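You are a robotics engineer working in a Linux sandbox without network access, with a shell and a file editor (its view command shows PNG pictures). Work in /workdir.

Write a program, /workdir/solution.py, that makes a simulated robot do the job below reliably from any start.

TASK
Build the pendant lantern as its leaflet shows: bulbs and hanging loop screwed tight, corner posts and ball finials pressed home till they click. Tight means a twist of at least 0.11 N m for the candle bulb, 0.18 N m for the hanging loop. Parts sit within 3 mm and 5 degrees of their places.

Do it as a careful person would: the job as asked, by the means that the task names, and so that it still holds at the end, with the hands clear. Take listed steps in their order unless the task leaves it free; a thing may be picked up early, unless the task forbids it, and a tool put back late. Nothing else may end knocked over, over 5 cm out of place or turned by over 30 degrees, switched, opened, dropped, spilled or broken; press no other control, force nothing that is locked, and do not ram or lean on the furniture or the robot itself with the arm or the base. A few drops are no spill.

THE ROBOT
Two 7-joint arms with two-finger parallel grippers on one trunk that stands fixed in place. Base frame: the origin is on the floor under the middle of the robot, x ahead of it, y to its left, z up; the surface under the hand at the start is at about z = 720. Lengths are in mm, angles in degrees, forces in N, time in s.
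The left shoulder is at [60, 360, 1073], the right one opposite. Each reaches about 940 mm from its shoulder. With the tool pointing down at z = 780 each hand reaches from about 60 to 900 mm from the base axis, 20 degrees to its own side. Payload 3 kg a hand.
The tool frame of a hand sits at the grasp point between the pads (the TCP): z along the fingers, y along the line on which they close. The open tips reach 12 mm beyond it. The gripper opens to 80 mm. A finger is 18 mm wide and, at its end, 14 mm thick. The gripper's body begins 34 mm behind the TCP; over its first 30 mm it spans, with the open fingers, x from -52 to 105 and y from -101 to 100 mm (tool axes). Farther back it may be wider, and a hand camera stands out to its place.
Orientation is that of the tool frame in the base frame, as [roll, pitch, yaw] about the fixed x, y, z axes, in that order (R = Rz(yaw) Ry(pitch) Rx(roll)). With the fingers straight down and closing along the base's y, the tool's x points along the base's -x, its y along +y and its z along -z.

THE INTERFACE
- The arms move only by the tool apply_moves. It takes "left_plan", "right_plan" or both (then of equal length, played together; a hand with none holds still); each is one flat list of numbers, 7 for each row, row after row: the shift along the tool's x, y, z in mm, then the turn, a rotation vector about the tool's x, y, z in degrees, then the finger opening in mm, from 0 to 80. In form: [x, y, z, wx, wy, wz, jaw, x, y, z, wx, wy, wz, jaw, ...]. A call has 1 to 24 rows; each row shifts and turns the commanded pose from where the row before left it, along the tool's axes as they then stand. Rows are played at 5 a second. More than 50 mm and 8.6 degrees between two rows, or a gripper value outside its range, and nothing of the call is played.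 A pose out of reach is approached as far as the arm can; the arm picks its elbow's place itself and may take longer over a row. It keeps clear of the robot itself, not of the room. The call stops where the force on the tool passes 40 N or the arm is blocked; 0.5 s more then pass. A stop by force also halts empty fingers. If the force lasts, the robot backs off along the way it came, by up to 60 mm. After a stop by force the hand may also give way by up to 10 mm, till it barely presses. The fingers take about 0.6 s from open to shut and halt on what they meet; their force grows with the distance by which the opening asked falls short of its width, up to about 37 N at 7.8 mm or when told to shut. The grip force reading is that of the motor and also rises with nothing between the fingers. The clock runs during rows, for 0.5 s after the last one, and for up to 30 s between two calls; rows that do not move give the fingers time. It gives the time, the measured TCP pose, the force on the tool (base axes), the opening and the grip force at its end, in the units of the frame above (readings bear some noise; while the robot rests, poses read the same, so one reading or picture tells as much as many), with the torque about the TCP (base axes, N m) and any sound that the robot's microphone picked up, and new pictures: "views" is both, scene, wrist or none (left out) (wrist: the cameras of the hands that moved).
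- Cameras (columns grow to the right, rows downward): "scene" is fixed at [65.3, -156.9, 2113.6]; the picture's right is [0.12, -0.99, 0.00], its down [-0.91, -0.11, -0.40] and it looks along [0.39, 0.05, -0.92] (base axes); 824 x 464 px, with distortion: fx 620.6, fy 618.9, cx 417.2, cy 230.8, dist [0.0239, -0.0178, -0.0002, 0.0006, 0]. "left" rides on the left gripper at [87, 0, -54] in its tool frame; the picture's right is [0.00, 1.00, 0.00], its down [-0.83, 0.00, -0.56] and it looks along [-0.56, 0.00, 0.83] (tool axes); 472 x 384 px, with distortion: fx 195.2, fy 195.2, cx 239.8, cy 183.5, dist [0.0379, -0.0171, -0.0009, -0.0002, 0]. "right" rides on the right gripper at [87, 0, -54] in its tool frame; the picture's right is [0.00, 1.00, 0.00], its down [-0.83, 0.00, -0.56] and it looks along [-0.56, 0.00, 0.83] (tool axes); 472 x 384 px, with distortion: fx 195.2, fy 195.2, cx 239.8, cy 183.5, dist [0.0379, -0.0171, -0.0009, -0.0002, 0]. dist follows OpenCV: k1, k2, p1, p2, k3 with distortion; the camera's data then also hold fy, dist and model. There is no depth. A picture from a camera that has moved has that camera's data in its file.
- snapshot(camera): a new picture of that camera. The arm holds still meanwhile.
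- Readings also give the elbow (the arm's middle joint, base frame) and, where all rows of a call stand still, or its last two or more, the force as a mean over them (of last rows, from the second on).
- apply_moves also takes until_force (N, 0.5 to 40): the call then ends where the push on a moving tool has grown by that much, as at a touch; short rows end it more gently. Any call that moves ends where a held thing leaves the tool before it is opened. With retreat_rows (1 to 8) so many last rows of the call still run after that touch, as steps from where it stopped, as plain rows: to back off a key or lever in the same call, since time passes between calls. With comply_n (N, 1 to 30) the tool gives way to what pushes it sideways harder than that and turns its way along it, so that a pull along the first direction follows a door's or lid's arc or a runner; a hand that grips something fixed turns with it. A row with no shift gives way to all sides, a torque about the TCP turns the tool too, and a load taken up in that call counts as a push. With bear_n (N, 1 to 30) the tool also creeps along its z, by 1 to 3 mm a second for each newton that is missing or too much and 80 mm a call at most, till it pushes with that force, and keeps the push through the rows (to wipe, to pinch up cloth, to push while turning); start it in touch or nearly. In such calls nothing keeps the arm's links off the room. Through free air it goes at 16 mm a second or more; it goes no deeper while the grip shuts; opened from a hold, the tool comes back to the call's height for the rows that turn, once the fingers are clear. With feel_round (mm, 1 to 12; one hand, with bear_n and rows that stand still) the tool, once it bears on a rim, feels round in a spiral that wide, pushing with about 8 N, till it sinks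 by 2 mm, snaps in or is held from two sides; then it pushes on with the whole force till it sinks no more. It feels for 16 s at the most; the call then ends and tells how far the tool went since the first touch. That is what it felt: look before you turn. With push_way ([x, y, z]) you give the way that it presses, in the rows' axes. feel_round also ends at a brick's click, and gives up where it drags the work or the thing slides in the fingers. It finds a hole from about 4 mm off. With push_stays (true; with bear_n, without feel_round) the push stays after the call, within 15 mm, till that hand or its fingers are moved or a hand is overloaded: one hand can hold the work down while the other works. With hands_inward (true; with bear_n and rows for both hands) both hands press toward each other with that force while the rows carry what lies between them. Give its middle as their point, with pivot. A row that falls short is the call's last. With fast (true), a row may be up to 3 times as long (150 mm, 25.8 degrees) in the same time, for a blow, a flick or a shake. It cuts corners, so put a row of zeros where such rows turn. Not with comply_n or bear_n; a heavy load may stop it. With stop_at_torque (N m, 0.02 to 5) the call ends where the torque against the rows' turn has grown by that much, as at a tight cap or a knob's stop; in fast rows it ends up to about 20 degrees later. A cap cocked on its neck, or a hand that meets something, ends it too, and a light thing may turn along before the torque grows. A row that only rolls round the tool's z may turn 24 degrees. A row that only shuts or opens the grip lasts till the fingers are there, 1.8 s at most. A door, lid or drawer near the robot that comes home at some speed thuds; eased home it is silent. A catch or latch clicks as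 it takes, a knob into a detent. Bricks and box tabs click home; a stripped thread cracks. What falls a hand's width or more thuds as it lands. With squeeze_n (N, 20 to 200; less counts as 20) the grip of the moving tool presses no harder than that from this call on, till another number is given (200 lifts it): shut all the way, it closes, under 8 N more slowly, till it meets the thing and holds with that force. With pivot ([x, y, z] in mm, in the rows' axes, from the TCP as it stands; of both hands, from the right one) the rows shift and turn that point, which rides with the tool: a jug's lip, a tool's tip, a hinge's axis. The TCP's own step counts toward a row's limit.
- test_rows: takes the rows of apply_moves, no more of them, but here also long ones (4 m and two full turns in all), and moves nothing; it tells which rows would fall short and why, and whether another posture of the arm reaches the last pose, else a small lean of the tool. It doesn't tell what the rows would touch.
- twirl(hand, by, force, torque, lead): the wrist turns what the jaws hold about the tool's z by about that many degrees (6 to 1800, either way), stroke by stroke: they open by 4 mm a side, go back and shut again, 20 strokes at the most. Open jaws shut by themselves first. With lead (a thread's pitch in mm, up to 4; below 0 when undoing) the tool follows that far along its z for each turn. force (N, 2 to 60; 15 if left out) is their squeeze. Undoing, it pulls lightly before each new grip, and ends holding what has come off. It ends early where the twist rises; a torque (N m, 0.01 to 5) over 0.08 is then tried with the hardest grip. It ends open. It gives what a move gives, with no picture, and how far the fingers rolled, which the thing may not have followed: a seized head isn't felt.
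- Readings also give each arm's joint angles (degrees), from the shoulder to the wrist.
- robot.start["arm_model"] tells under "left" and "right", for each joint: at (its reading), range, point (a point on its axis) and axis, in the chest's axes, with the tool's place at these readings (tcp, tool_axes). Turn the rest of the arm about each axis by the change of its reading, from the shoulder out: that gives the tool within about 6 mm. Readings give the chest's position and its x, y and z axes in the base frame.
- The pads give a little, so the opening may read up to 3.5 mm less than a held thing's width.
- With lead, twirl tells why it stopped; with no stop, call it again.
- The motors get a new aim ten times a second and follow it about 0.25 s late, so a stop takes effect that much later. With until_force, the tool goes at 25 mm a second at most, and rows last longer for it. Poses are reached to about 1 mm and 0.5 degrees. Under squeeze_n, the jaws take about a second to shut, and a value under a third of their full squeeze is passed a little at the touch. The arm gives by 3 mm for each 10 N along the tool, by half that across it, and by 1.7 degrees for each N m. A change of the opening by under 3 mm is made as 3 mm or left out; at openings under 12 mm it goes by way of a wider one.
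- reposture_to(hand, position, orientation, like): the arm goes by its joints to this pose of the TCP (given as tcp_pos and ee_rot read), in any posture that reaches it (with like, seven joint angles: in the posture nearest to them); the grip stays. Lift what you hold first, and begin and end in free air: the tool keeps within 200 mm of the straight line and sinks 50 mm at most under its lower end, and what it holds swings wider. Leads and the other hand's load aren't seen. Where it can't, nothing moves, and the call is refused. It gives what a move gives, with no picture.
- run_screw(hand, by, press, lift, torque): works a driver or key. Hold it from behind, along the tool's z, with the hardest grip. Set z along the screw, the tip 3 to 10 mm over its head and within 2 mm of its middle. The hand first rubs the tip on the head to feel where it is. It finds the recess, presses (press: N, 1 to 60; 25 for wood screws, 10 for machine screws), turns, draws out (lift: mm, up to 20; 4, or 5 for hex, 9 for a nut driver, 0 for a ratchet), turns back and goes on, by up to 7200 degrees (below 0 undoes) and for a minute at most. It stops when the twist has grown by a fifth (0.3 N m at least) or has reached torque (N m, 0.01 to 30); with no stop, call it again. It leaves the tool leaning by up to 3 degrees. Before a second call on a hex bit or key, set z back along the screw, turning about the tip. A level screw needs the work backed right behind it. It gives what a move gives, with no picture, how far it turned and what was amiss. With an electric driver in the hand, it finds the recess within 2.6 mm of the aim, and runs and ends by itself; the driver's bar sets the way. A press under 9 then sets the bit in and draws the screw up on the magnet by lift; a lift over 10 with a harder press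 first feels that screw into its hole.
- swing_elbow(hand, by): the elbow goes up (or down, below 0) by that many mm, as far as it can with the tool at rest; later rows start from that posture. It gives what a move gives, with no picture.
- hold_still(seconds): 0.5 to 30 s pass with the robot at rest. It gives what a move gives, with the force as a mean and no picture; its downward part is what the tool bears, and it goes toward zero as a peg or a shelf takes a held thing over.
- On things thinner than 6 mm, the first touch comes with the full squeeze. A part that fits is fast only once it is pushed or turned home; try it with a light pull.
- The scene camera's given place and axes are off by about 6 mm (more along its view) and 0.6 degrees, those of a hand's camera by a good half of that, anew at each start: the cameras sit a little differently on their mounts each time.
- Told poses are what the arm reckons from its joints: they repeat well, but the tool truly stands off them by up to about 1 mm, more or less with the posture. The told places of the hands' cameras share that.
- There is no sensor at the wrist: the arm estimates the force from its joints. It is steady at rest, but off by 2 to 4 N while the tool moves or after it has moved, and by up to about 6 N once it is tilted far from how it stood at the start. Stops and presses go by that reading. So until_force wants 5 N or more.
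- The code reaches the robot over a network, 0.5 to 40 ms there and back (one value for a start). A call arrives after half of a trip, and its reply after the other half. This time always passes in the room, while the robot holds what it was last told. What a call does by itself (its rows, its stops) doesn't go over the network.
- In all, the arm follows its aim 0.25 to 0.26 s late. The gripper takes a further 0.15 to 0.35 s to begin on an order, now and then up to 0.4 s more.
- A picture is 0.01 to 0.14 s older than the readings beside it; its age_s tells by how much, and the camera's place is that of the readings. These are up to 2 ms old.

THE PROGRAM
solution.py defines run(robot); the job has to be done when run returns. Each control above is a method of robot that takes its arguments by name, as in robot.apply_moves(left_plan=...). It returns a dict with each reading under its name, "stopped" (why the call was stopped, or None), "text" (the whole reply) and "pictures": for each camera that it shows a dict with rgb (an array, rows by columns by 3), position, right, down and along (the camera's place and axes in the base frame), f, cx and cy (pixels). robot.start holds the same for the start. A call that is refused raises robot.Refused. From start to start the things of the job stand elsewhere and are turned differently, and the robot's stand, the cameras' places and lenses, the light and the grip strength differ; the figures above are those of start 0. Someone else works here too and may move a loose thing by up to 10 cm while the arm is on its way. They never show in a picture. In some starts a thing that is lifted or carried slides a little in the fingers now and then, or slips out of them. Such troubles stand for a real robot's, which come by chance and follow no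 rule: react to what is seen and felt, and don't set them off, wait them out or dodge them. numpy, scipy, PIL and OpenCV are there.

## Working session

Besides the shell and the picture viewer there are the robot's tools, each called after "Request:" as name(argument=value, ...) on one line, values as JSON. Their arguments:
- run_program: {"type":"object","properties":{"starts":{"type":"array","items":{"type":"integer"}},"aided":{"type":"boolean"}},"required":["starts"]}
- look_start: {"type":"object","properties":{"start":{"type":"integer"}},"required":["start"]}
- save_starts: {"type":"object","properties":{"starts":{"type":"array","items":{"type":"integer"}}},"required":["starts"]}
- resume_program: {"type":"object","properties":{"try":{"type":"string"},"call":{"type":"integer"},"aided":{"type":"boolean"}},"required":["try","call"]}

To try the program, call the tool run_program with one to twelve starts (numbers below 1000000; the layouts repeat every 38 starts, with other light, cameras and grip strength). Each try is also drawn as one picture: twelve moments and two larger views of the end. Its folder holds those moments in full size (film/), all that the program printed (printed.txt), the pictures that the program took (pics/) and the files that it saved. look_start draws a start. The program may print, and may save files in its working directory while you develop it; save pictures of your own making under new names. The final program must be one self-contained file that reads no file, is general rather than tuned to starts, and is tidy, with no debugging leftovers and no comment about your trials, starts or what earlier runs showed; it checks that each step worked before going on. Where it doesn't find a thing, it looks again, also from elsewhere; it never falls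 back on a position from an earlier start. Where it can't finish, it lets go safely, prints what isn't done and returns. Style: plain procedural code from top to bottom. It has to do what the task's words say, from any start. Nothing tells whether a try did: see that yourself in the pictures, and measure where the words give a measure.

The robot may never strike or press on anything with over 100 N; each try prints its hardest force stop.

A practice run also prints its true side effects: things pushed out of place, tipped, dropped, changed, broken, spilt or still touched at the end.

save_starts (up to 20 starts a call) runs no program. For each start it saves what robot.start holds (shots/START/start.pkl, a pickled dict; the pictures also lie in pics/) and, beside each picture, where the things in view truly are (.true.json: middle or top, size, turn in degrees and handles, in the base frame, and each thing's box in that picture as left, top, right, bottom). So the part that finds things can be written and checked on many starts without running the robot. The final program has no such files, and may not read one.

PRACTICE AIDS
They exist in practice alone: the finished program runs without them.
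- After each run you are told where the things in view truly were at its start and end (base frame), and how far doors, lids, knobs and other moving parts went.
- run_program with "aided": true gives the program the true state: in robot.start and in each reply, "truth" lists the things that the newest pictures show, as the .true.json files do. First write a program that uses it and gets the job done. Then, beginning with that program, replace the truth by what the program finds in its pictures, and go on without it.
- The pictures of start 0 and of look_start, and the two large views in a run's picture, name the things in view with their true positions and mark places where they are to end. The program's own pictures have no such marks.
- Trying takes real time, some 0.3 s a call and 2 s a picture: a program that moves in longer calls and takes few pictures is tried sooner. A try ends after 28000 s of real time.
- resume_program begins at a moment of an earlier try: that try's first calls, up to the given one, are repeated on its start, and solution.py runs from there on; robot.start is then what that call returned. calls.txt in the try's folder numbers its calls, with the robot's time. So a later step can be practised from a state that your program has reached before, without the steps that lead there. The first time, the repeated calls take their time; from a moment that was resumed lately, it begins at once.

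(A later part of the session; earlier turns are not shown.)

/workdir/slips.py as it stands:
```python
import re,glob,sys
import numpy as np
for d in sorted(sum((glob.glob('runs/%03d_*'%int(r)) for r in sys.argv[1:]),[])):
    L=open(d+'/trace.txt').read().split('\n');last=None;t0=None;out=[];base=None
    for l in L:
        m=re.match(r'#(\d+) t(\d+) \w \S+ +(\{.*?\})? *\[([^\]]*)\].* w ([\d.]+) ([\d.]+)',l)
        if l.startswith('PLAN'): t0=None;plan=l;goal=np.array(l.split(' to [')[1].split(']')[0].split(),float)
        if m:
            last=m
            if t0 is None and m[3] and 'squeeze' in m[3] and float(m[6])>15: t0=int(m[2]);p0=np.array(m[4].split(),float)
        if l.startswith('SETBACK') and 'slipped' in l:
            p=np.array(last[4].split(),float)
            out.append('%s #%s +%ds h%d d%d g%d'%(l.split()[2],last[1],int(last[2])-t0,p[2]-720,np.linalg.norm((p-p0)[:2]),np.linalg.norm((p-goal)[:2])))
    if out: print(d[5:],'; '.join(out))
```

Request:
run_program(starts=[2015,26,35,60,36,45,116,117,118,119,120,122])

```text
start 2015: the program ran to its end; ended at 2387 s after 983 calls; force stops 0; side effects: none; picture: runs/049_start2015/film.png
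truly, at the start (base frame, mm): lantern base middle [607.0, -17.0, 765.0], turned 178.0 degrees; drip cup middle [451.0, 110.0, 726.0], turned -149.0 degrees; candle sleeve middle [502.0, -329.0, 747.0], turned -170.0 degrees; drip cup middle [413.0, 184.0, 726.0], turned -148.0 degrees; candle sleeve middle [573.0, -368.0, 747.0], turned -112.0 degrees; drip cup middle [384.0, -115.0, 726.0], turned 62.0 degrees; candle sleeve middle [659.0, 110.0, 747.0], turned -110.0 degrees; lantern roof middle [582.0, 261.0, 756.0], turned -98.0 degrees; crown collar middle [401.0, -286.0, 726.0], turned 159.0 degrees; candle bulb middle [464.0, -180.0, 736.0], turned -173.0 degrees; candle bulb middle [612.0, -180.0, 736.0], turned -24.0 degrees; candle bulb middle [356.0, -175.0, 736.0], turned 43.0 degrees; corner post middle [490.0, 433.0, 825.0], turned -90.0 degrees; ball finial middle [744.0, 157.0, 729.0], turned 39.0 degrees; corner post middle [546.0, 433.0, 825.0], turned -90.0 degrees; ball finial middle [391.0, 349.0, 729.0], turned 129.0 degrees
truly, at the end (base frame, mm): lantern base middle [608.0, -17.0, 765.0], turned 178.0 degrees; drip cup middle [606.0, -54.0, 748.0], turned -152.0 degrees; candle sleeve middle [576.0, 2.0, 781.0], turned -156.0 degrees; drip cup middle [640.0, 0.0, 748.0], turned -148.0 degrees; candle sleeve middle [640.0, 0.0, 781.0], turned -113.0 degrees; drip cup middle [576.0, 3.0, 748.0], turned 163.0 degrees; candle sleeve middle [606.0, -53.0, 781.0], turned -110.0 degrees; lantern roof middle [607.0, -17.0, 939.0], turned -93.0 degrees; crown collar middle [607.0, -17.0, 961.0], turned 157.0 degrees; candle bulb middle [640.0, 0.0, 837.0], turned 114.0 degrees; candle bulb middle [576.0, 3.0, 837.0], turned -143.0 degrees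; candle bulb middle [606.0, -54.0, 837.0], turned -126.0 degrees; corner post middle [537.0, 59.0, 826.0], turned -92.0 degrees; ball finial middle [537.0, 59.0, 928.0], turned 62.0 degrees; corner post middle [532.0, -87.0, 826.0], turned 178.0 degrees; ball finial middle [532.0, -87.0, 928.0], turned 173.0 degrees
Setback: a cup is no longer where it was.
Setback: the finial slipped out of the fingers.
Setback: the finial slipped out of the fingers.
The lantern is built.

start 26: the program ran to its end; ended at 2164 s after 973 calls; force stops 0; side effects: none; picture: runs/049_start26/film.png
truly, at the start (base frame, mm): lantern base middle [606.0, -23.0, 765.0], turned 2.0 degrees; drip cup middle [785.0, 55.0, 726.0], turned 178.0 degrees; candle sleeve middle [514.0, -400.0, 747.0], turned -104.0 degrees; drip cup middle [476.0, -7.0, 726.0], turned 170.0 degrees; candle sleeve middle [580.0, -403.0, 747.0], turned 174.0 degrees; drip cup middle [762.0, -49.0, 726.0], turned -14.0 degrees; candle sleeve middle [583.0, -249.0, 747.0], turned -85.0 degrees; lantern roof middle [707.0, 188.0, 756.0], turned -92.0 degrees; crown collar middle [844.0, -87.0, 726.0], turned -48.0 degrees; candle bulb middle [517.0, -149.0, 736.0], turned -156.0 degrees; candle bulb middle [684.0, -186.0, 736.0], turned 148.0 degrees; candle bulb middle [625.0, -163.0, 736.0], turned 102.0 degrees; corner post middle [549.0, 359.0, 825.0], turned -84.0 degrees; ball finial middle [483.0, 439.0, 729.0], turned -51.0 degrees; corner post middle [605.0, 364.0, 825.0], turned -84.0 degrees; ball finial middle [471.0, -207.0, 729.0], turned 8.0 degrees
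truly, at the end (base frame, mm): lantern base middle [605.0, -23.0, 765.0], turned 3.0 degrees; drip cup middle [602.0, 15.0, 748.0], turned 154.0 degrees; candle sleeve middle [603.0, 14.0, 781.0], turned -102.0 degrees; drip cup middle [638.0, -40.0, 748.0], turned 173.0 degrees; candle sleeve middle [573.0, -43.0, 781.0], turned 177.0 degrees; drip cup middle [574.0, -43.0, 748.0], turned 5.0 degrees; candle sleeve middle [638.0, -40.0, 781.0], turned -98.0 degrees; lantern roof middle [605.0, -23.0, 939.0], turned -88.0 degrees; crown collar middle [605.0, -23.0, 961.0], turned -32.0 degrees; candle bulb middle [638.0, -40.0, 837.0], turned -62.0 degrees; candle bulb middle [603.0, 14.0, 837.0], turned 147.0 degrees; candle bulb middle [574.0, -43.0, 837.0], turned -177.0 degrees; corner post middle [529.0, 47.0, 826.0], turned -87.0 degrees; ball finial middle [536.0, -99.0, 928.0], turned 169.0 degrees; corner post middle [536.0, -99.0, 826.0], turned -87.0 degrees; ball finial middle [682.0, -92.0, 928.0], turned -86.0 degrees
The lantern is built.

start 35: the program ran to its end; ended at 2324 s after 941 calls; force stops 0; side effects: none; picture: runs/049_start35/film.png
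truly, at the start (base frame, mm): lantern base middle [589.0, -139.0, 765.0], turned -99.0 degrees; drip cup middle [782.0, -139.0, 726.0], turned 94.0 degrees; candle sleeve middle [443.0, -500.0, 747.0], turned -93.0 degrees; drip cup middle [446.0, -267.0, 726.0], turned 102.0 degrees; candle sleeve middle [669.0, -338.0, 747.0], turned 108.0 degrees; drip cup middle [749.0, -524.0, 726.0], turned -76.0 degrees; candle sleeve middle [455.0, -202.0, 747.0], turned 87.0 degrees; lantern roof middle [623.0, 106.0, 756.0], turned -86.0 degrees; crown collar middle [850.0, -176.0, 726.0], turned -56.0 degrees; candle bulb middle [524.0, -300.0, 736.0], turned 9.0 degrees; candle bulb middle [741.0, -190.0, 735.0], turned -109.0 degrees; candle bulb middle [787.0, -402.0, 736.0], turned 179.0 degrees; corner post middle [570.0, 275.0, 825.0], turned -88.0 degrees; ball finial middle [506.0, 142.0, 729.0], turned 26.0 degrees; corner post middle [626.0, 277.0, 825.0], turned -88.0 degrees; ball finial middle [430.0, 251.0, 729.0], turned -101.0 degrees
truly, at the end (base frame, mm): lantern base middle [589.0, -139.0, 765.0], turned -98.0 degrees; drip cup middle [566.0, -169.0, 748.0], turned 101.0 degrees; candle sleeve middle [575.0, -105.0, 781.0], turned -87.0 degrees; drip cup middle [575.0, -106.0, 748.0], turned 109.0 degrees; candle sleeve middle [626.0, -146.0, 781.0], turned 112.0 degrees; drip cup middle [626.0, -145.0, 748.0], turned -84.0 degrees; candle sleeve middle [566.0, -168.0, 781.0], turned 33.0 degrees; lantern roof middle [589.0, -139.0, 939.0], turned -99.0 degrees; crown collar middle [589.0, -138.0, 961.0], turned 177.0 degrees; candle bulb middle [575.0, -105.0, 837.0], turned -177.0 degrees; candle bulb middle [626.0, -145.0, 837.0], turned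 66.0 degrees; candle bulb middle [566.0, -168.0, 837.0], turned -164.0 degrees; corner post middle [651.0, -222.0, 826.0], turned -8.0 degrees; ball finial middle [672.0, -77.0, 928.0], turned 57.0 degrees; corner post middle [507.0, -201.0, 826.0], turned -98.0 degrees; ball finial middle [651.0, -222.0, 928.0], turned -93.0 degrees
Setback: a collar is no longer where it was.
The lantern is built.

start 60: the program ran to its end; ended at 2177 s after 860 calls; force stops 0; side effects: none; picture: runs/049_start60/film.png
truly, at the start (base frame, mm): lantern base middle [513.0, -143.0, 765.0], turned -98.0 degrees; drip cup middle [634.0, -485.0, 726.0], turned -156.0 degrees; candle sleeve middle [377.0, -399.0, 747.0], turned 34.0 degrees; drip cup middle [322.0, -331.0, 726.0], turned -14.0 degrees; candle sleeve middle [706.0, -255.0, 747.0], turned -77.0 degrees; drip cup middle [285.0, -170.0, 726.0], turned 10.0 degrees; candle sleeve middle [288.0, -395.0, 747.0], turned -176.0 degrees; lantern roof middle [463.0, 86.0, 756.0], turned -91.0 degrees; crown collar middle [562.0, -289.0, 726.0], turned -37.0 degrees; candle bulb middle [612.0, -545.0, 736.0], turned -111.0 degrees; candle bulb middle [576.0, -383.0, 736.0], turned -154.0 degrees; candle bulb middle [311.0, -241.0, 736.0], turned -39.0 degrees; corner post middle [397.0, 243.0, 825.0], turned -87.0 degrees; ball finial middle [315.0, 185.0, 729.0], turned 10.0 degrees; corner post middle [453.0, 246.0, 825.0], turned -87.0 degrees; ball finial middle [407.0, -298.0, 729.0], turned -25.0 degrees
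truly, at the end (base frame, mm): lantern base middle [512.0, -143.0, 765.0], turned -98.0 degrees; drip cup middle [490.0, -171.0, 748.0], turned -149.0 degrees; candle sleeve middle [489.0, -173.0, 781.0], turned 72.0 degrees; drip cup middle [498.0, -109.0, 748.0], turned -6.0 degrees; candle sleeve middle [549.0, -148.0, 781.0], turned -68.0 degrees; drip cup middle [549.0, -148.0, 748.0], turned 18.0 degrees; candle sleeve middle [498.0, -109.0, 781.0], turned -2.0 degrees; lantern roof middle [512.0, -143.0, 939.0], turned -98.0 degrees; crown collar middle [512.0, -142.0, 961.0], turned -1.0 degrees; candle bulb middle [549.0, -148.0, 837.0], turned -43.0 degrees; candle bulb middle [498.0, -109.0, 837.0], turned 153.0 degrees; candle bulb middle [489.0, -172.0, 837.0], turned -147.0 degrees; corner post middle [575.0, -225.0, 826.0], turned -98.0 degrees; ball finial middle [594.0, -80.0, 928.0], turned 82.0 degrees; corner post middle [594.0, -80.0, 826.0], turned -98.0 degrees; ball finial middle [449.0, -61.0, 928.0], turned 82.0 degrees
The lantern is built.

start 36: the program ran to its end; ended at 2438 s after 973 calls; force stops 0; side effects: none; picture: runs/049_start36/film.png
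truly, at the start (base frame, mm): lantern base middle [586.0, -208.0, 765.0], turned -174.0 degrees; drip cup middle [910.0, -535.0, 726.0], turned -166.0 degrees; candle sleeve middle [527.0, -552.0, 747.0], turned -77.0 degrees; drip cup middle [745.0, -361.0, 726.0], turned 157.0 degrees; candle sleeve middle [823.0, -524.0, 747.0], turned -77.0 degrees; drip cup middle [610.0, -355.0, 726.0], turned 107.0 degrees; candle sleeve middle [669.0, -358.0, 747.0], turned 15.0 degrees; lantern roof middle [688.0, 41.0, 756.0], turned -74.0 degrees; crown collar middle [760.0, -296.0, 726.0], turned -92.0 degrees; candle bulb middle [780.0, -238.0, 736.0], turned 163.0 degrees; candle bulb middle [816.0, -404.0, 736.0], turned -54.0 degrees; candle bulb middle [825.0, -296.0, 736.0], turned -80.0 degrees; corner post middle [584.0, 231.0, 825.0], turned -89.0 degrees; ball finial middle [777.0, -135.0, 729.0], turned 117.0 degrees; corner post middle [640.0, 231.0, 825.0], turned -89.0 degrees; ball finial middle [543.0, -65.0, 729.0], turned -149.0 degrees
truly, at the end (base frame, mm): lantern base middle [585.0, -209.0, 765.0], turned -174.0 degrees; drip cup middle [551.0, -194.0, 748.0], turned 156.0 degrees; candle sleeve middle [614.0, -187.0, 781.0], turned -85.0 degrees; drip cup middle [589.0, -246.0, 748.0], turned 148.0 degrees; candle sleeve middle [552.0, -195.0, 781.0], turned -84.0 degrees; drip cup middle [615.0, -187.0, 748.0], turned 82.0 degrees; candle sleeve middle [588.0, -246.0, 781.0], turned 6.0 degrees; lantern roof middle [585.0, -209.0, 939.0], turned -84.0 degrees; crown collar middle [585.0, -209.0, 961.0], turned -71.0 degrees; candle bulb middle [589.0, -246.0, 837.0], turned -88.0 degrees; candle bulb middle [615.0, -187.0, 837.0],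 turned 122.0 degrees; candle bulb middle [551.0, -194.0, 837.0], turned 165.0 degrees; corner post middle [666.0, -273.0, 826.0], turned -174.0 degrees; ball finial middle [521.0, -290.0, 928.0], turned -106.0 degrees; corner post middle [521.0, -290.0, 826.0], turned -84.0 degrees; ball finial middle [666.0, -273.0, 928.0], turned -92.0 degrees
Setback: there is no clear way for the right hand.
Setback: the finial slipped out of the fingers.
The lantern is built.

start 45: the program ran to its end; ended at 2874 s after 1274 calls; force stops 0; side effects: none; picture: runs/049_start45/film.png
truly, at the start (base frame, mm): lantern base middle [680.0, -81.0, 765.0], turned -92.0 degrees; drip cup middle [545.0, -8.0, 726.0], turned -22.0 degrees; candle sleeve middle [679.0, -237.0, 747.0], turned 24.0 degrees; drip cup middle [792.0, -242.0, 726.0], turned 81.0 degrees; candle sleeve middle [527.0, -81.0, 747.0], turned -148.0 degrees; drip cup middle [709.0, -463.0, 726.0], turned -157.0 degrees; candle sleeve middle [496.0, -140.0, 747.0], turned 1.0 degrees; lantern roof middle [716.0, 162.0, 756.0], turned -87.0 degrees; crown collar middle [809.0, -77.0, 726.0], turned 19.0 degrees; candle bulb middle [624.0, -370.0, 736.0], turned -38.0 degrees; candle bulb middle [563.0, -235.0, 736.0], turned -145.0 degrees; candle bulb middle [902.0, -370.0, 736.0], turned -99.0 degrees; corner post middle [605.0, 321.0, 825.0], turned -93.0 degrees; ball finial middle [585.0, 157.0, 729.0], turned 22.0 degrees; corner post middle [661.0, 318.0, 825.0], turned -93.0 degrees; ball finial middle [507.0, 101.0, 729.0], turned -77.0 degrees
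truly, at the end (base frame, mm): lantern base middle [679.0, -80.0, 765.0], turned -92.0 degrees; candle sleeve middle [716.0, -81.0, 781.0], turned 22.0 degrees; drip cup middle [660.0, -112.0, 748.0], turned 79.0 degrees; candle sleeve middle [659.0, -112.0, 781.0], turned -151.0 degrees; drip cup middle [715.0, -80.0, 748.0], turned -157.0 degrees; lantern roof middle [679.0, -80.0, 939.0], turned -92.0 degrees; crown collar middle [679.0, -79.0, 961.0], turned 106.0 degrees; candle bulb middle [660.0, -111.0, 837.0], turned -66.0 degrees; candle bulb middle [716.0, -81.0, 837.0], turned -67.0 degrees; candle bulb middle [661.0, -47.0, 837.0], turned 158.0 degrees; corner post middle [754.0, -9.0, 826.0], turned -92.0 degrees; ball finial middle [754.0, -9.0, 928.0], turned 62.0 degrees; corner post middle [750.0, -155.0, 826.0], turned 179.0 degrees; ball finial middle [750.0, -155.0, 928.0], turned -51.0 degrees; corner post middle [608.0, -5.0, 826.0], turned -92.0 degrees; ball finial middle [608.0, -5.0, 928.0], turned 83.0 degrees
Setback: the cup slipped out of the fingers.
Setback: it took a push to get at a cup.
Setback: the post slid in the fingers.
Setback: the finial slipped out of the fingers.
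Setback: the finial slipped out of the fingers.
Setback: the finial slipped out of the fingers.
Setback: the loop slipped out of the fingers.
The lantern is built.

start 116: the program ran to its end; ended at 2497 s after 1119 calls; force stops 0; side effects: none; picture: runs/049_start116/film.png
truly, at the start (base frame, mm): lantern base middle [547.0, -34.0, 765.0], turned 0.0 degrees; drip cup middle [481.0, -463.0, 726.0], turned 91.0 degrees; candle sleeve middle [357.0, -133.0, 747.0], turned 67.0 degrees; drip cup middle [364.0, -245.0, 726.0], turned -16.0 degrees; candle sleeve middle [262.0, -114.0, 747.0], turned -155.0 degrees; drip cup middle [693.0, -169.0, 726.0], turned -59.0 degrees; candle sleeve middle [512.0, -266.0, 747.0], turned -155.0 degrees; lantern roof middle [516.0, 170.0, 756.0], turned -89.0 degrees; crown collar middle [343.0, -72.0, 726.0], turned -47.0 degrees; candle bulb middle [632.0, -178.0, 736.0], turned -44.0 degrees; candle bulb middle [476.0, -215.0, 736.0], turned -71.0 degrees; candle bulb middle [548.0, -167.0, 736.0], turned -139.0 degrees; corner post middle [321.0, 313.0, 825.0], turned -89.0 degrees; ball finial middle [374.0, 217.0, 729.0], turned 80.0 degrees; corner post middle [377.0, 313.0, 825.0], turned -89.0 degrees; ball finial middle [540.0, 349.0, 729.0], turned -177.0 degrees
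truly, at the end (base frame, mm): lantern base middle [546.0, -34.0, 765.0], turned 0.0 degrees; drip cup middle [546.0, 4.0, 748.0], turned 96.0 degrees; candle sleeve middle [578.0, -51.0, 781.0], turned 67.0 degrees; drip cup middle [578.0, -53.0, 748.0], turned -16.0 degrees; candle sleeve middle [514.0, -53.0, 781.0], turned -155.0 degrees; drip cup middle [514.0, -52.0, 748.0], turned -45.0 degrees; candle sleeve middle [546.0, 2.0, 781.0], turned -156.0 degrees; lantern roof middle [546.0, -34.0, 939.0], turned -91.0 degrees; crown collar middle [546.0, -34.0, 961.0], turned -48.0 degrees; candle bulb middle [546.0, 3.0, 837.0], turned 160.0 degrees; candle bulb middle [578.0, -52.0, 837.0], turned -63.0 degrees; candle bulb middle [514.0, -52.0, 837.0], turned 176.0 degrees; corner post middle [473.0, 39.0, 826.0], turned -90.0 degrees; ball finial middle [619.0, 39.0, 928.0], turned 81.0 degrees; corner post middle [619.0, -107.0, 826.0], turned -90.0 degrees; ball finial middle [473.0, 39.0, 928.0], turned 79.0 degrees
Setback: a finial is no longer where it was.
Setback: the finial slipped out of the fingers.
Setback: the finial slipped out of the fingers.
The lantern is built.

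start 117: the program ran to its end; ended at 2388 s after 945 calls; force stops 0; side effects: none; picture: runs/049_start117/film.png
truly, at the start (base frame, mm): lantern base middle [701.0, -58.0, 765.0], turned 89.0 degrees; drip cup middle [667.0, -227.0, 726.0], turned 23.0 degrees; candle sleeve middle [553.0, -353.0, 747.0], turned 7.0 degrees; drip cup middle [575.0, -164.0, 726.0], turned -176.0 degrees; candle sleeve middle [546.0, 35.0, 747.0], turned 62.0 degrees; drip cup middle [832.0, 28.0, 726.0], turned -72.0 degrees; candle sleeve middle [824.0, -146.0, 747.0], turned 77.0 degrees; lantern roof middle [779.0, 173.0, 756.0], turned -90.0 degrees; crown collar middle [619.0, -298.0, 726.0], turned 50.0 degrees; candle bulb middle [689.0, -433.0, 736.0], turned 78.0 degrees; candle bulb middle [901.0, -283.0, 736.0], turned -84.0 degrees; candle bulb middle [544.0, -263.0, 736.0], turned 151.0 degrees; corner post middle [586.0, 324.0, 825.0], turned -95.0 degrees; ball finial middle [555.0, -117.0, 729.0], turned -62.0 degrees; corner post middle [642.0, 319.0, 825.0], turned -95.0 degrees; ball finial middle [570.0, 135.0, 729.0], turned 141.0 degrees
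truly, at the end (base frame, mm): lantern base middle [700.0, -58.0, 765.0], turned 89.0 degrees; drip cup middle [718.0, -90.0, 748.0], turned 22.0 degrees; candle sleeve middle [719.0, -27.0, 781.0], turned 7.0 degrees; drip cup middle [719.0, -28.0, 748.0], turned -179.0 degrees; candle sleeve middle [719.0, -92.0, 781.0], turned 60.0 degrees; drip cup middle [662.0, -58.0, 748.0], turned -59.0 degrees; lantern roof middle [700.0, -59.0, 939.0], turned -92.0 degrees; crown collar middle [701.0, -59.0, 961.0], turned 48.0 degrees; candle bulb middle [719.0, -27.0, 837.0], turned 114.0 degrees; candle bulb middle [663.0, -58.0, 837.0], turned 173.0 degrees; candle bulb middle [718.0, -91.0, 837.0], turned -64.0 degrees; corner post middle [774.0, 13.0, 826.0], turned -91.0 degrees; ball finial middle [772.0, -133.0, 928.0], turned -110.0 degrees; corner post middle [628.0, 16.0, 826.0], turned -91.0 degrees; ball finial middle [626.0, -130.0, 928.0], turned -161.0 degrees; corner post middle [626.0, -130.0, 826.0], turned -91.0 degrees
Setback: it took a push to get at a bulb.
The lantern is built.

start 118: the program ran to its end; ended at 2116 s after 870 calls; force stops 0; side effects: none; picture: runs/049_start118/film.png
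truly, at the start (base frame, mm): lantern base middle [661.0, 63.0, 765.0], turned -83.0 degrees; drip cup middle [639.0, -199.0, 726.0], turned 107.0 degrees; candle sleeve middle [478.0, -212.0, 747.0], turned 175.0 degrees; drip cup middle [832.0, 78.0, 726.0], turned 159.0 degrees; candle sleeve middle [817.0, -193.0, 747.0], turned 52.0 degrees; drip cup middle [547.0, -133.0, 726.0], turned 162.0 degrees; candle sleeve middle [474.0, 89.0, 747.0], turned 6.0 degrees; lantern roof middle [718.0, 271.0, 756.0], turned -88.0 degrees; crown collar middle [612.0, -382.0, 726.0], turned 11.0 degrees; candle bulb middle [599.0, -162.0, 736.0], turned 142.0 degrees; candle bulb middle [498.0, -7.0, 736.0], turned -147.0 degrees; candle bulb middle [558.0, -61.0, 736.0], turned 115.0 degrees; corner post middle [497.0, 438.0, 825.0], turned -98.0 degrees; ball finial middle [477.0, 247.0, 729.0], turned 150.0 degrees; corner post middle [553.0, 430.0, 825.0], turned -98.0 degrees; ball finial middle [515.0, 145.0, 729.0], turned -31.0 degrees
truly, at the end (base frame, mm): lantern base middle [661.0, 61.0, 765.0], turned -83.0 degrees; drip cup middle [639.0, 91.0, 748.0], turned 165.0 degrees; candle sleeve middle [639.0, 91.0, 781.0], turned 43.0 degrees; lantern roof middle [661.0, 62.0, 939.0], turned -83.0 degrees; crown collar middle [661.0, 61.0, 961.0], turned 17.0 degrees; candle bulb middle [646.0, 28.0, 837.0], turned -16.0 degrees; candle bulb middle [639.0, 91.0, 837.0], turned 165.0 degrees; candle bulb middle [698.0, 66.0, 837.0], turned 106.0 degrees; corner post middle [580.0, 126.0, 826.0], turned -83.0 degrees; ball finial middle [742.0, -3.0, 928.0], turned -106.0 degrees; corner post middle [597.0, -19.0, 826.0], turned -83.0 degrees; corner post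 middle [725.0, 142.0, 826.0], turned -84.0 degrees; ball finial middle [580.0, 126.0, 928.0], turned 101.0 degrees; corner post middle [742.0, -3.0, 826.0], turned -83.0 degrees; ball finial middle [725.0, 142.0, 928.0], turned 70.0 degrees; hanging loop middle [661.0, 62.0, 992.0], turned 20.0 degrees
The lantern is built.

start 119: the program ran to its end; ended at 2193 s after 893 calls; force stops 0; side effects: none; picture: runs/049_start119/film.png
truly, at the start (base frame, mm): lantern base middle [627.0, -8.0, 765.0], turned -82.0 degrees; drip cup middle [464.0, 127.0, 726.0], turned 101.0 degrees; candle sleeve middle [702.0, -162.0, 747.0], turned 87.0 degrees; drip cup middle [820.0, -167.0, 726.0], turned 116.0 degrees; candle sleeve middle [762.0, -26.0, 747.0], turned -38.0 degrees; drip cup middle [691.0, -447.0, 726.0], turned -150.0 degrees; candle sleeve middle [443.0, 35.0, 747.0], turned 53.0 degrees; lantern roof middle [660.0, 215.0, 756.0], turned -175.0 degrees; crown collar middle [815.0, -254.0, 726.0], turned -166.0 degrees; candle bulb middle [614.0, -156.0, 736.0], turned -71.0 degrees; candle bulb middle [404.0, -243.0, 736.0], turned -179.0 degrees; candle bulb middle [738.0, -204.0, 736.0], turned -156.0 degrees; corner post middle [592.0, 387.0, 825.0], turned -93.0 degrees; ball finial middle [435.0, -71.0, 729.0], turned 9.0 degrees; corner post middle [648.0, 384.0, 825.0], turned -93.0 degrees; ball finial middle [421.0, 293.0, 729.0], turned -142.0 degrees
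truly, at the end (base frame, mm): lantern base middle [626.0, -9.0, 765.0], turned -81.0 degrees; drip cup middle [612.0, -43.0, 748.0], turned 95.0 degrees; drip cup middle [602.0, 20.0, 748.0], turned 110.0 degrees; candle sleeve middle [602.0, 19.0, 781.0], turned -44.0 degrees; drip cup middle [663.0, -3.0, 748.0], turned -126.0 degrees; candle sleeve middle [662.0, -3.0, 781.0], turned 46.0 degrees; lantern roof middle [626.0, -9.0, 939.0], turned -172.0 degrees; crown collar middle [625.0, -9.0, 961.0], turned -173.0 degrees; candle bulb middle [602.0, 20.0, 837.0], turned 154.0 degrees; candle bulb middle [612.0, -43.0, 837.0], turned -69.0 degrees; candle bulb middle [662.0, -3.0, 837.0], turned -40.0 degrees; corner post middle [542.0, 52.0, 826.0], turned -81.0 degrees; corner post middle [686.0, 75.0, 826.0], turned 99.0 degrees; corner post middle [709.0, -69.0, 826.0], turned -81.0 degrees; ball finial middle [686.0, 75.0, 928.0], turned -163.0 degrees; corner post middle [565.0, -92.0, 826.0], turned -81.0 degrees
Setback: a finial is no longer where it was.
The lantern is built.

start 120: the program ran to its end; ended at 2117 s after 820 calls; force stops 0; side effects: none; picture: runs/049_start120/film.png
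truly, at the start (base frame, mm): lantern base middle [675.0, -68.0, 765.0], turned 5.0 degrees; drip cup middle [526.0, -241.0, 726.0], turned 144.0 degrees; candle sleeve middle [614.0, -234.0, 747.0], turned 143.0 degrees; drip cup middle [429.0, -279.0, 726.0], turned -2.0 degrees; candle sleeve middle [724.0, -244.0, 747.0], turned 50.0 degrees; drip cup middle [463.0, -414.0, 726.0], turned 103.0 degrees; candle sleeve middle [705.0, -474.0, 747.0], turned -172.0 degrees; lantern roof middle [600.0, 161.0, 756.0], turned -83.0 degrees; crown collar middle [518.0, -135.0, 726.0], turned -61.0 degrees; candle bulb middle [744.0, -394.0, 736.0], turned 61.0 degrees; candle bulb middle [760.0, -337.0, 736.0], turned 166.0 degrees; candle bulb middle [480.0, -313.0, 736.0], turned -169.0 degrees; corner post middle [586.0, 341.0, 825.0], turned -95.0 degrees; ball finial middle [472.0, -14.0, 729.0], turned 101.0 degrees; corner post middle [642.0, 336.0, 825.0], turned -95.0 degrees; ball finial middle [449.0, -220.0, 729.0], turned 176.0 degrees
truly, at the end (base frame, mm): lantern base middle [674.0, -69.0, 765.0], turned 5.0 degrees; drip cup middle [708.0, -84.0, 748.0], turned 149.0 degrees; candle sleeve middle [644.0, -91.0, 781.0], turned 147.0 degrees; drip cup middle [644.0, -90.0, 748.0], turned 3.0 degrees; candle sleeve middle [707.0, -85.0, 781.0], turned 54.0 degrees; drip cup middle [672.0, -32.0, 748.0], turned 78.0 degrees; candle sleeve middle [671.0, -33.0, 781.0], turned -167.0 degrees; lantern roof middle [674.0, -69.0, 939.0], turned -86.0 degrees; crown collar middle [674.0, -69.0, 961.0], turned -57.0 degrees; candle bulb middle [644.0, -90.0, 837.0], turned -86.0 degrees; candle bulb middle [708.0, -84.0, 837.0], turned -73.0 degrees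; candle bulb middle [671.0, -32.0, 837.0], turned 164.0 degrees; corner post middle [595.0, -2.0, 826.0], turned -85.0 degrees; ball finial middle [741.0, 10.0, 928.0], turned 72.0 degrees; corner post middle [608.0, -148.0, 826.0], turned 95.0 degrees; ball finial middle [608.0, -148.0, 928.0], turned -168.0 degrees
The lantern is built.

start 122: the program ran to its end; ended at 2117 s after 833 calls; force stops 0; side effects: none; picture: runs/049_start122/film.png
truly, at the start (base frame, mm): lantern base middle [570.0, -78.0, 765.0], turned -94.0 degrees; drip cup middle [624.0, -319.0, 726.0], turned 27.0 degrees; candle sleeve middle [387.0, 17.0, 747.0], turned 135.0 degrees; drip cup middle [448.0, -235.0, 726.0], turned -67.0 degrees; candle sleeve middle [736.0, -446.0, 747.0], turned -100.0 degrees; drip cup middle [746.0, -379.0, 726.0], turned -67.0 degrees; candle sleeve middle [504.0, -545.0, 747.0], turned -83.0 degrees; lantern roof middle [594.0, 125.0, 756.0], turned -90.0 degrees; crown collar middle [474.0, -317.0, 726.0], turned 93.0 degrees; candle bulb middle [740.0, -502.0, 736.0], turned 18.0 degrees; candle bulb middle [384.0, -155.0, 736.0], turned -44.0 degrees; candle bulb middle [737.0, -134.0, 736.0], turned 149.0 degrees; corner post middle [522.0, 268.0, 825.0], turned -83.0 degrees; ball finial middle [433.0, 118.0, 729.0], turned 157.0 degrees; corner post middle [578.0, 275.0, 825.0], turned -83.0 degrees; ball finial middle [440.0, 259.0, 729.0], turned 125.0 degrees
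truly, at the end (base frame, mm): lantern base middle [569.0, -77.0, 765.0], turned -94.0 degrees; drip cup middle [606.0, -80.0, 748.0], turned 24.0 degrees; candle sleeve middle [606.0, -80.0, 781.0], turned 131.0 degrees; drip cup middle [549.0, -109.0, 748.0], turned -70.0 degrees; candle sleeve middle [549.0, -109.0, 781.0], turned -89.0 degrees; drip cup middle [553.0, -45.0, 748.0], turned -71.0 degrees; candle sleeve middle [552.0, -44.0, 781.0], turned -86.0 degrees; lantern roof middle [569.0, -77.0, 939.0], turned -94.0 degrees; crown collar middle [570.0, -78.0, 961.0], turned 89.0 degrees; candle bulb middle [606.0, -80.0, 837.0], turned -40.0 degrees; candle bulb middle [549.0, -108.0, 837.0], turned -159.0 degrees; candle bulb middle [553.0, -44.0, 837.0], turned 171.0 degrees; corner post middle [501.0, 0.0, 826.0], turned -94.0 degrees; ball finial middle [647.0, -9.0, 928.0], turned 50.0 degrees; corner post middle [492.0, -146.0, 826.0], turned -94.0 degrees; ball finial middle [637.0, -155.0, 928.0], turned -58.0 degrees
The lantern is built.
```

```bash
cd /workdir; cp -r src src_049; cat stats.py | head -40; python3 stats.py 49; grep -h "SQUARE loop\|SEAT loop" runs/049_*/trace.txt | cut -c1-60 | tr '\n' ';' | sed 's/   //g' | cut -c1-3000; echo; grep -h "twirl.*1.5" runs/049_*/trace.txt | sed -e 's/.*\] //' | cut -c1-110 | sort | uniq -c; python3 slips.py 49; cat sb.sh seg.sh
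```

```text
import re,glob,sys,numpy as np,collections
E=collections.defaultdict(list);P=collections.defaultdict(list)
for d in sorted(glob.glob('/workdir/runs/%03d_*'%int(sys.argv[1]))):
    s=d.split('start')[-1];n=0;pressed=False;pecks=0;kind=None;out=[]
    for l in open(d+'/trace.txt'):
        if l[0]=='#': n=l.split()[0]
        if l.startswith('PLAN'): pressed=False;kind=l.split()[1];pecks=0;last=None
        if "until_force': 28" in l: pressed=True
        if l.startswith('   PECK'): pecks+=1
        if l.startswith('   SEAT'): P[kind].append(pecks)
        if l.startswith('   held') and not pressed:
            v=np.array(l[l.index('[')+1:l.index(']')].split(),float);a,b=map(float,l.split()[-1].split('/'))
            if np.linalg.norm(v)<25:
                E[kind].append([*v,b-a])
                if (np.linalg.norm(v)>3 or abs(a-b)>4.5) and (last is None or np.linalg.norm(v-last)>1.5): out.append('%s %s %s %.0f/%.0f'%(n,kind,v.tolist(),a,b));last=v
    if out: print(s,'; '.join(out))
for k,v in E.items(): print(k,len(v),'mean',np.mean(v,0).round(1),'sd',np.std(v,0).round(1),'pecks',dict(collections.Counter(P[k])))
print({k:dict(collections.Counter(P[k])) for k in P if k not in E})
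{'cup': {1: 34, 2: 2}, 'sleeve': {1: 34, 2: 2}, 'bulb': {1: 34, 2: 2}, 'post': {1: 50, 2: 1}, 'roof': {1: 12}, 'finial': {1: 48}, 'collar': {1: 17}, 'loop': {1: 12}}
SQUARE loop [0.9 0.4] 0.83 -166.53056749335224 14.7575896;SQUARE loop [1.4 0.1] 0.66 -13.25544569854117 168.8989528;SEAT loop [ 0.2 -0.1  0.4] 0.75;SQUARE loop [0.5 0.4] 0.83 36.897556070651824 -151.432599;SQUARE loop [-0.5 -1.1] 0.73 22.14675005008886 24.3994764;SEAT loop [0.1 0.1 0.9] 0.80;SQUARE loop [0.1 0.3] 0.68 37.60025159697669 36.774065013;SQUARE loop [0.2 0.1] 0.81 24.819095970304296 22.30034906;SEAT loop [0.1 0.1 0. ] 0.83;SQUARE loop [0.3 0.2] 0.81 40.347428886630354 -140.831943;SQUARE loop [-1.2 -0.5] 0.81 -1.0433844728990824 -179.2 2;SQUARE loop [-0.9 -0.5] 0.87 23.759021559267705 -154.1998;SEAT loop [-0.0.1  0.6] 0.82;SQUARE loop [ 1.  -0.1] 0.87 176.69878068827566 -175.2346;SQUARE loop [ 1.  -0.7] 0.79 168.10783140545988 165.3 249;SEAT loop [ 0.1 -0.5  0.5] 0.76;SQUARE loop [ 0.  -0.1] 0.81 19.731697874932493 -153.4667;SQUARE loop [-0.5 -0.3] 0.78 4.9802190980227765 7.8003490;SEAT loop [ 0.2 -0.1  0.8] 0.88;SQUARE loop [ 0. -0.] 0.89 -17.432337876603306 -17.194518;SQUARE loop [-0.5  0.2] 0.70 -28.33241972075502 -29.79982;SEAT loop [0.1 0.2 0.8] 0.84;SQUARE loop [0.6 0.2] 0.85 -171.9445139844131 -177.148906;SQUARE loop [1.1 0.3] 0.72 -4.90955383290775 177.2 249.75;SEAT loop [ 0.  -0.8  1.2] 0.53;SQUARE loop [0.3 0.1] 0.81 13.246267018073706 -172.936340;SQUARE loop [0.2 0.3] 0.79 6.572874087541885 1.8000000000;SEAT loop [0.1 0.5 1.2] 0.71;SQUARE loop [-0.6 -0.3] 0.78 143.76297018937927 -23.78052;SQUARE loop [ 0.5 -0.4] 0.77 134.60852842933028 131.40034;SEAT loop [-0.1 -0.0.6] 0.80;SQUARE loop [ 0.3 -0. ] 0.82 70.2280621346898 58.43151857;SQUARE loop [ 0.2 -0.2] 0.77 53.94185632232715 56.4003490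;SEAT loop [-0.2  0.  -0.1] 0.80;SQUARE loop [0.9 0.3] 0.85 61.10454398382158 -112.7222858;SQUARE loop [-1.1 -1. ] 0.76 45.21489437186336 47.5000000;SEAT loop [-0.4  0.0.2] 0.86;

     50  {'fingers rolled': 178.0, 'strokes': 2}
      1 the twist at the wrist rose to the torque asked for {'fingers rolled': 13.0, 'strokes': 2}
      1 the twist at the wrist rose to the torque asked for {'fingers rolled': 17.0, 'strokes': 2}
     22 the twist at the wrist rose to the torque asked for {'fingers rolled': 2.0, 'strokes': 2}
      2 the twist at the wrist rose to the torque asked for {'fingers rolled': 22.0, 'strokes': 2}
      1 the twist at the wrist rose to the torque asked for {'fingers rolled': 3.0, 'strokes': 2}
      1 the twist at the wrist rose to the torque asked for {'fingers rolled': 52.0, 'strokes': 2}
      5 the twist at the wrist rose to the torque asked for {'fingers rolled': 59.0, 'strokes': 2}
      3 the twist at the wrist rose to the torque asked for {'fingers rolled': 60.0, 'strokes': 2}
      1 the twist at the wrist rose to the torque asked for {'fingers rolled': 77.0, 'strokes': 2}
      1 the twist at the wrist rose to the torque asked for {'fingers rolled': 8.0, 'strokes': 2}
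049_start116 finial #774 +34s h358 d945 g643; finial #860 +3s h360 d694 g788
049_start2015 finial #684 +33s h45 d140 g368; finial #736 +14s h359 d874 g496
049_start36 finial #694 +28s h361 d602 g303
049_start45 cup #133 +7s h58 d100 g82; finial #810 +22s h41 d63 g361; finial #931 +31s h61 d149 g344; finial #987 +16s h360 d796 g466; loop #1140 +22s h45 d141 g232
#!/bin/bash
# sb.sh run [starts]: setbacks
r=$(printf %03d $1); shift
for d in $(if [ $# = 0 ]; then ls -dv runs/${r}_*; else for s in "$@"; do echo runs/${r}_start$s; done; fi); do
echo "== $d: $(awk '/^#/{n=$1} /^SETBACK/{s=$0; sub(/ \[.*/,"",s); print n, substr(s,9,48)}' $d/trace.txt | sed 's/the //g' | tr '\n' ';')"; done
#!/bin/bash
# seg.sh run start from to [width]: trace lines between call numbers
awk -v a=$3 -v b=$4 '/^#/{n=substr($1,2)+0} n>=a&&n<=b' /workdir/runs/$(printf %03d $1)_start$2/trace.txt | grep -v ' [rl] 1  ' | sed "s/ q \[[^]]*\]//; s/stopped in row//; s/([a-z]* hand): the force on the tool changed by as much as was asked[^{]*/FORCE /; s/{'until_force': /uf/; s/{'squeeze_n': 200}/jaw/; s/\(look [0-9]*\) .*/\1/; s/  */ /g; s/\[ /[/g; s/ \]/]/g" | cut -c1-${5:-200}
```

```bash
cd /workdir; ./sb.sh 49; for x in "116 774" "116 860" "2015 684" "2015 736" "36 694" "45 810" "45 931" "45 987" "45 1140"; do set -- $x; echo "-- $1"; ./seg.sh 49 $1 $(($2-6)) $2 170 | grep -v "fit\|look\|hold_still\|SETBACK" | tail -4; done
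```

```text
== runs/049_start26: 
== runs/049_start35: #765 a collar is no longer where it was;
== runs/049_start36: #588 there is no clear way for right hand;#694 finial slipped out of fingers;
== runs/049_start45: #133 cup slipped out of fingers;#182 it took a push to get at a cup;#668 post slid in fingers;#810 finial slipped out of fingers;#931 finial slipped out of fingers;#987 finial slipped out of fingers;#1140 loop slipped out of fingers;
== runs/049_start60: 
== runs/049_start116: #683 a finial is no longer where it was;#774 finial slipped out of fingers;#860 finial slipped out of fingers;
== runs/049_start117: #74 it took a push to get at a bulb;
== runs/049_start118: 
== runs/049_start119: #623 a finial is no longer where it was;
== runs/049_start120: 
== runs/049_start122: 
== runs/049_start2015: #98 a cup is no longer where it was;#684 finial slipped out of fingers;#736 finial slipped out of fingers;
-- 116
#768 t1662 l 4 jaw [451. 383.2 735.8] [70.6 16.1 0.2] F [0.5 0. 1.2] w 16.9 29.9 
#769 t1674 l 7 [450.6 383.4 781.1] [70.6 16.1 0.2] F [0.1 -0.5 -0.7] w 16.9 29.9 
#772 t1690 l 24 [533.5 213.9 978.1] [27.3 0. -0.1] F [-2.3 1. -0.9] w 16.8 29.9 
#773 t1694 l 24 [591.1 94. 978.3] [-60.2 -49.4 -0.] F [-0.6 0.6 0.8] w 0.0 23.5 21 (left hand): the held thing left the tool; the commanded pose is now the measured one {
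-- 116
#855 t1899 l 4 jaw [608.4 97.3 781.5] [-80. -24.9 0.] F [-2.6 0.4 2.3] w 40.6 0.0 
#857 t1902 l 8 uf10.0} [607.9 96.4 735.9] [-75.5 -24.9 -0.1] F [-0.8 1.5 1.3] w 40.6 0.1 
#858 t1904 l 4 jaw [608. 96.3 735.9] [-75.5 -25. -0.1] F [-0.7 1.4 1.3] w 16.6 30.0 
#859 t1905 l 7 [607.6 96. 774.7] [-75.6 -24.9 -0.] F [-2.3 0.5 -0.4] w 0.0 19.9 7 (left hand): the held thing left the tool; the commanded pose is now the measured one 
-- 2015
#679 t1637 r 4 jaw [388.1 349.6 780.2] [203.1 4.3 -0.2] F [0.1 -0.4 3.1] w 33.8 0.0 
#681 t1640 r 8 uf10.0} [388.7 349.5 735.2] [208.6 3.7 0.2] F [-0.6 0.7 3.5] w 33.8 0.1 
#682 t1642 r 4 jaw [388.7 349.5 735.2] [208.6 3.7 0.2] F [-0.7 0.6 3.3] w 16.7 41.1 
#683 t1674 r 15 [511. 279.6 765.] [208.7 3.6 0.1] F [0.2 1.1 2.9] w 0.0 32.4 10 (right hand): the held thing left the tool; the commanded pose is now the measured one 
-- 2015
#731 t1767 l 4 jaw [485.5 307.9 780.9] [-153.3 -11.1 0.2] F [0.4 -1.5 1.2] w 33.5 0.1 
#733 t1770 l 8 uf10.0} [485. 308.2 735.6] [-154.3 -11.1 0.2] F [1.1 -1.2 1.6] w 33.5 0.1 
#734 t1772 l 4 jaw [485. 308.2 735.6] [-154.6 -11. -0.1] F [1.5 -0.9 2.] w 16.5 41.3 
#735 t1784 l 10 [535.3 279.5 758.8] [-154.7 -11.1 -0.3] F [-0.9 -1. 2.3] w 0.0 32.1 6 (left hand): the held thing left the tool; the commanded pose is now the measured on
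-- 36
#688 t1676 l 8 uf10.0} [551.5 18. 733.4] [-187.9 4.1 -0.] F [-0.6 -0.7 1.2] w 33.3 0.1 
#689 t1678 l 4 jaw [551.6 18.3 733.6] [-187.9 4.1 -0.] F [-0.8 -0.4 1.1] w 16.8 40.9 
#690 t1695 l 13 [751. 18.1 778.3] [-188. 4. -0.] F [-1.3 -0.5 0.3] w 16.8 40.1 
#693 t1705 l 24 [683.7 -74.9 1018.7] [-183.2 32.3 -0.] F [-2.3 -1.7 0.9] w 0.0 28.7 16 (left hand): the held thing left the tool; the commanded pose is now the measured o
-- 45
#805 t1760 r 4 jaw [507. 101.9 781.4] [3.5 -11.1 0.1] F [-0.1 0.9 0.6] w 33.1 0.1 
#807 t1763 r 8 uf10.0} [506.7 102.6 736.3] [2.5 -11.1 0.1] F [0.5 1.9 2.4] w 33.1 0.1 
#808 t1765 r 4 jaw [506.7 102.7 736.3] [2.5 -11.1 0.1] F [0.5 2.2 2.6] w 16.9 27.0 
#809 t1786 r 10 [551.1 147. 761.8] [2.5 -10.9 0.] F [0. -0.7 -0.9] w 0.0 20.3 6 (right hand): the held thing left the tool; the commanded pose is now the measured one 
-- 45
#926 t2068 r 4 jaw [546.7 221.9 781.4] [182.1 19.1 -0.1] F [1.5 0.1 0.6] w 34.2 0.0 
#928 t2071 r 8 uf10.0} [545.9 223.2 735.8] [184.1 19.1 -0.2] F [1.2 0.8 0.5] w 34.2 0.1 
#929 t2073 r 4 jaw [545.9 223.2 735.9] [184.1 19.1 -0.2] F [1.1 0.7 0.6] w 16.9 26.8 
#930 t2102 r 10 [690.7 184.1 781.] [184. 18.9 -0.3] F [0.2 -0.4 -1.2] w 0.0 20.1 10 (right hand): the held thing left the tool; the commanded pose is now the measured one
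-- 45
#981 t2176 l 8 uf10.0} [664.7 183.4 734.] [-177.2 3.9 0.1] F [-1.8 0.1 1.8] w 33.5 0.0 
#982 t2178 l 4 jaw [664.7 183.4 734.] [-177.2 3.9 0.1] F [-1.7 0.2 1.8] w 16.6 26.9 
#983 t2187 l 6 [699.7 147.2 779.2] [-177.2 3.8 0.1] F [-2.2 0.6 1.2] w 16.6 26.9 
#986 t2192 l 24 [700.4 147.7 973.4] [-177.2 4. 0.1] F [-1.1 0. 1.3] w 0.0 19.7 9 (left hand): the held thing left the tool; the commanded pose is now the measured one {'h
-- 45
#1135 t2518 r 4 jaw [486.7 -340.9 780.2] [138.8 -12.8 0.1] F [0.9 0.8 0.] w 50.8 0.1 
#1137 t2521 r 8 uf10.0} [487. -341.2 735.4] [140.7 -13.1 0.1] F [1.9 0.4 2.5] w 50.8 0.0 
#1138 t2522 r 4 jaw [486.9 -341.2 735.4] [140.7 -13.1 0.1] F [1.7 0.2 2.6] w 24.5 26.9 
#1139 t2542 r 15 [623.3 -304.8 765.3] [140.7 -13.3 0.2] F [-2.8 -1.1 1.2] w 0.0 21.0 10 (right hand): the held thing left the tool; the commanded pose is now the measured
```

```bash
cd /workdir; cat > ends.py <<'EOF'
import cv2,glob,sys,numpy as np
I=[]
for d in sorted(glob.glob('runs/%03d_*'%int(sys.argv[1]))):
    P=sorted(glob.glob(d+'/pics/*.png'),key=lambda p:int(p.split('/')[-1].split('_')[0]))
    im=cv2.resize(cv2.imread(P[-1]),(400,325));cv2.putText(im,d.split('start')[1],(3,20),0,.7,(0,0,255),2);I.append(im)
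I+=[0*I[0]]*(-len(I)%4)
cv2.imwrite('v/a.png',np.vstack([np.hstack(I[i:i+4]) for i in range(0,len(I),4)]))
EOF
python3 ends.py 49
```

```text
(no output)
```

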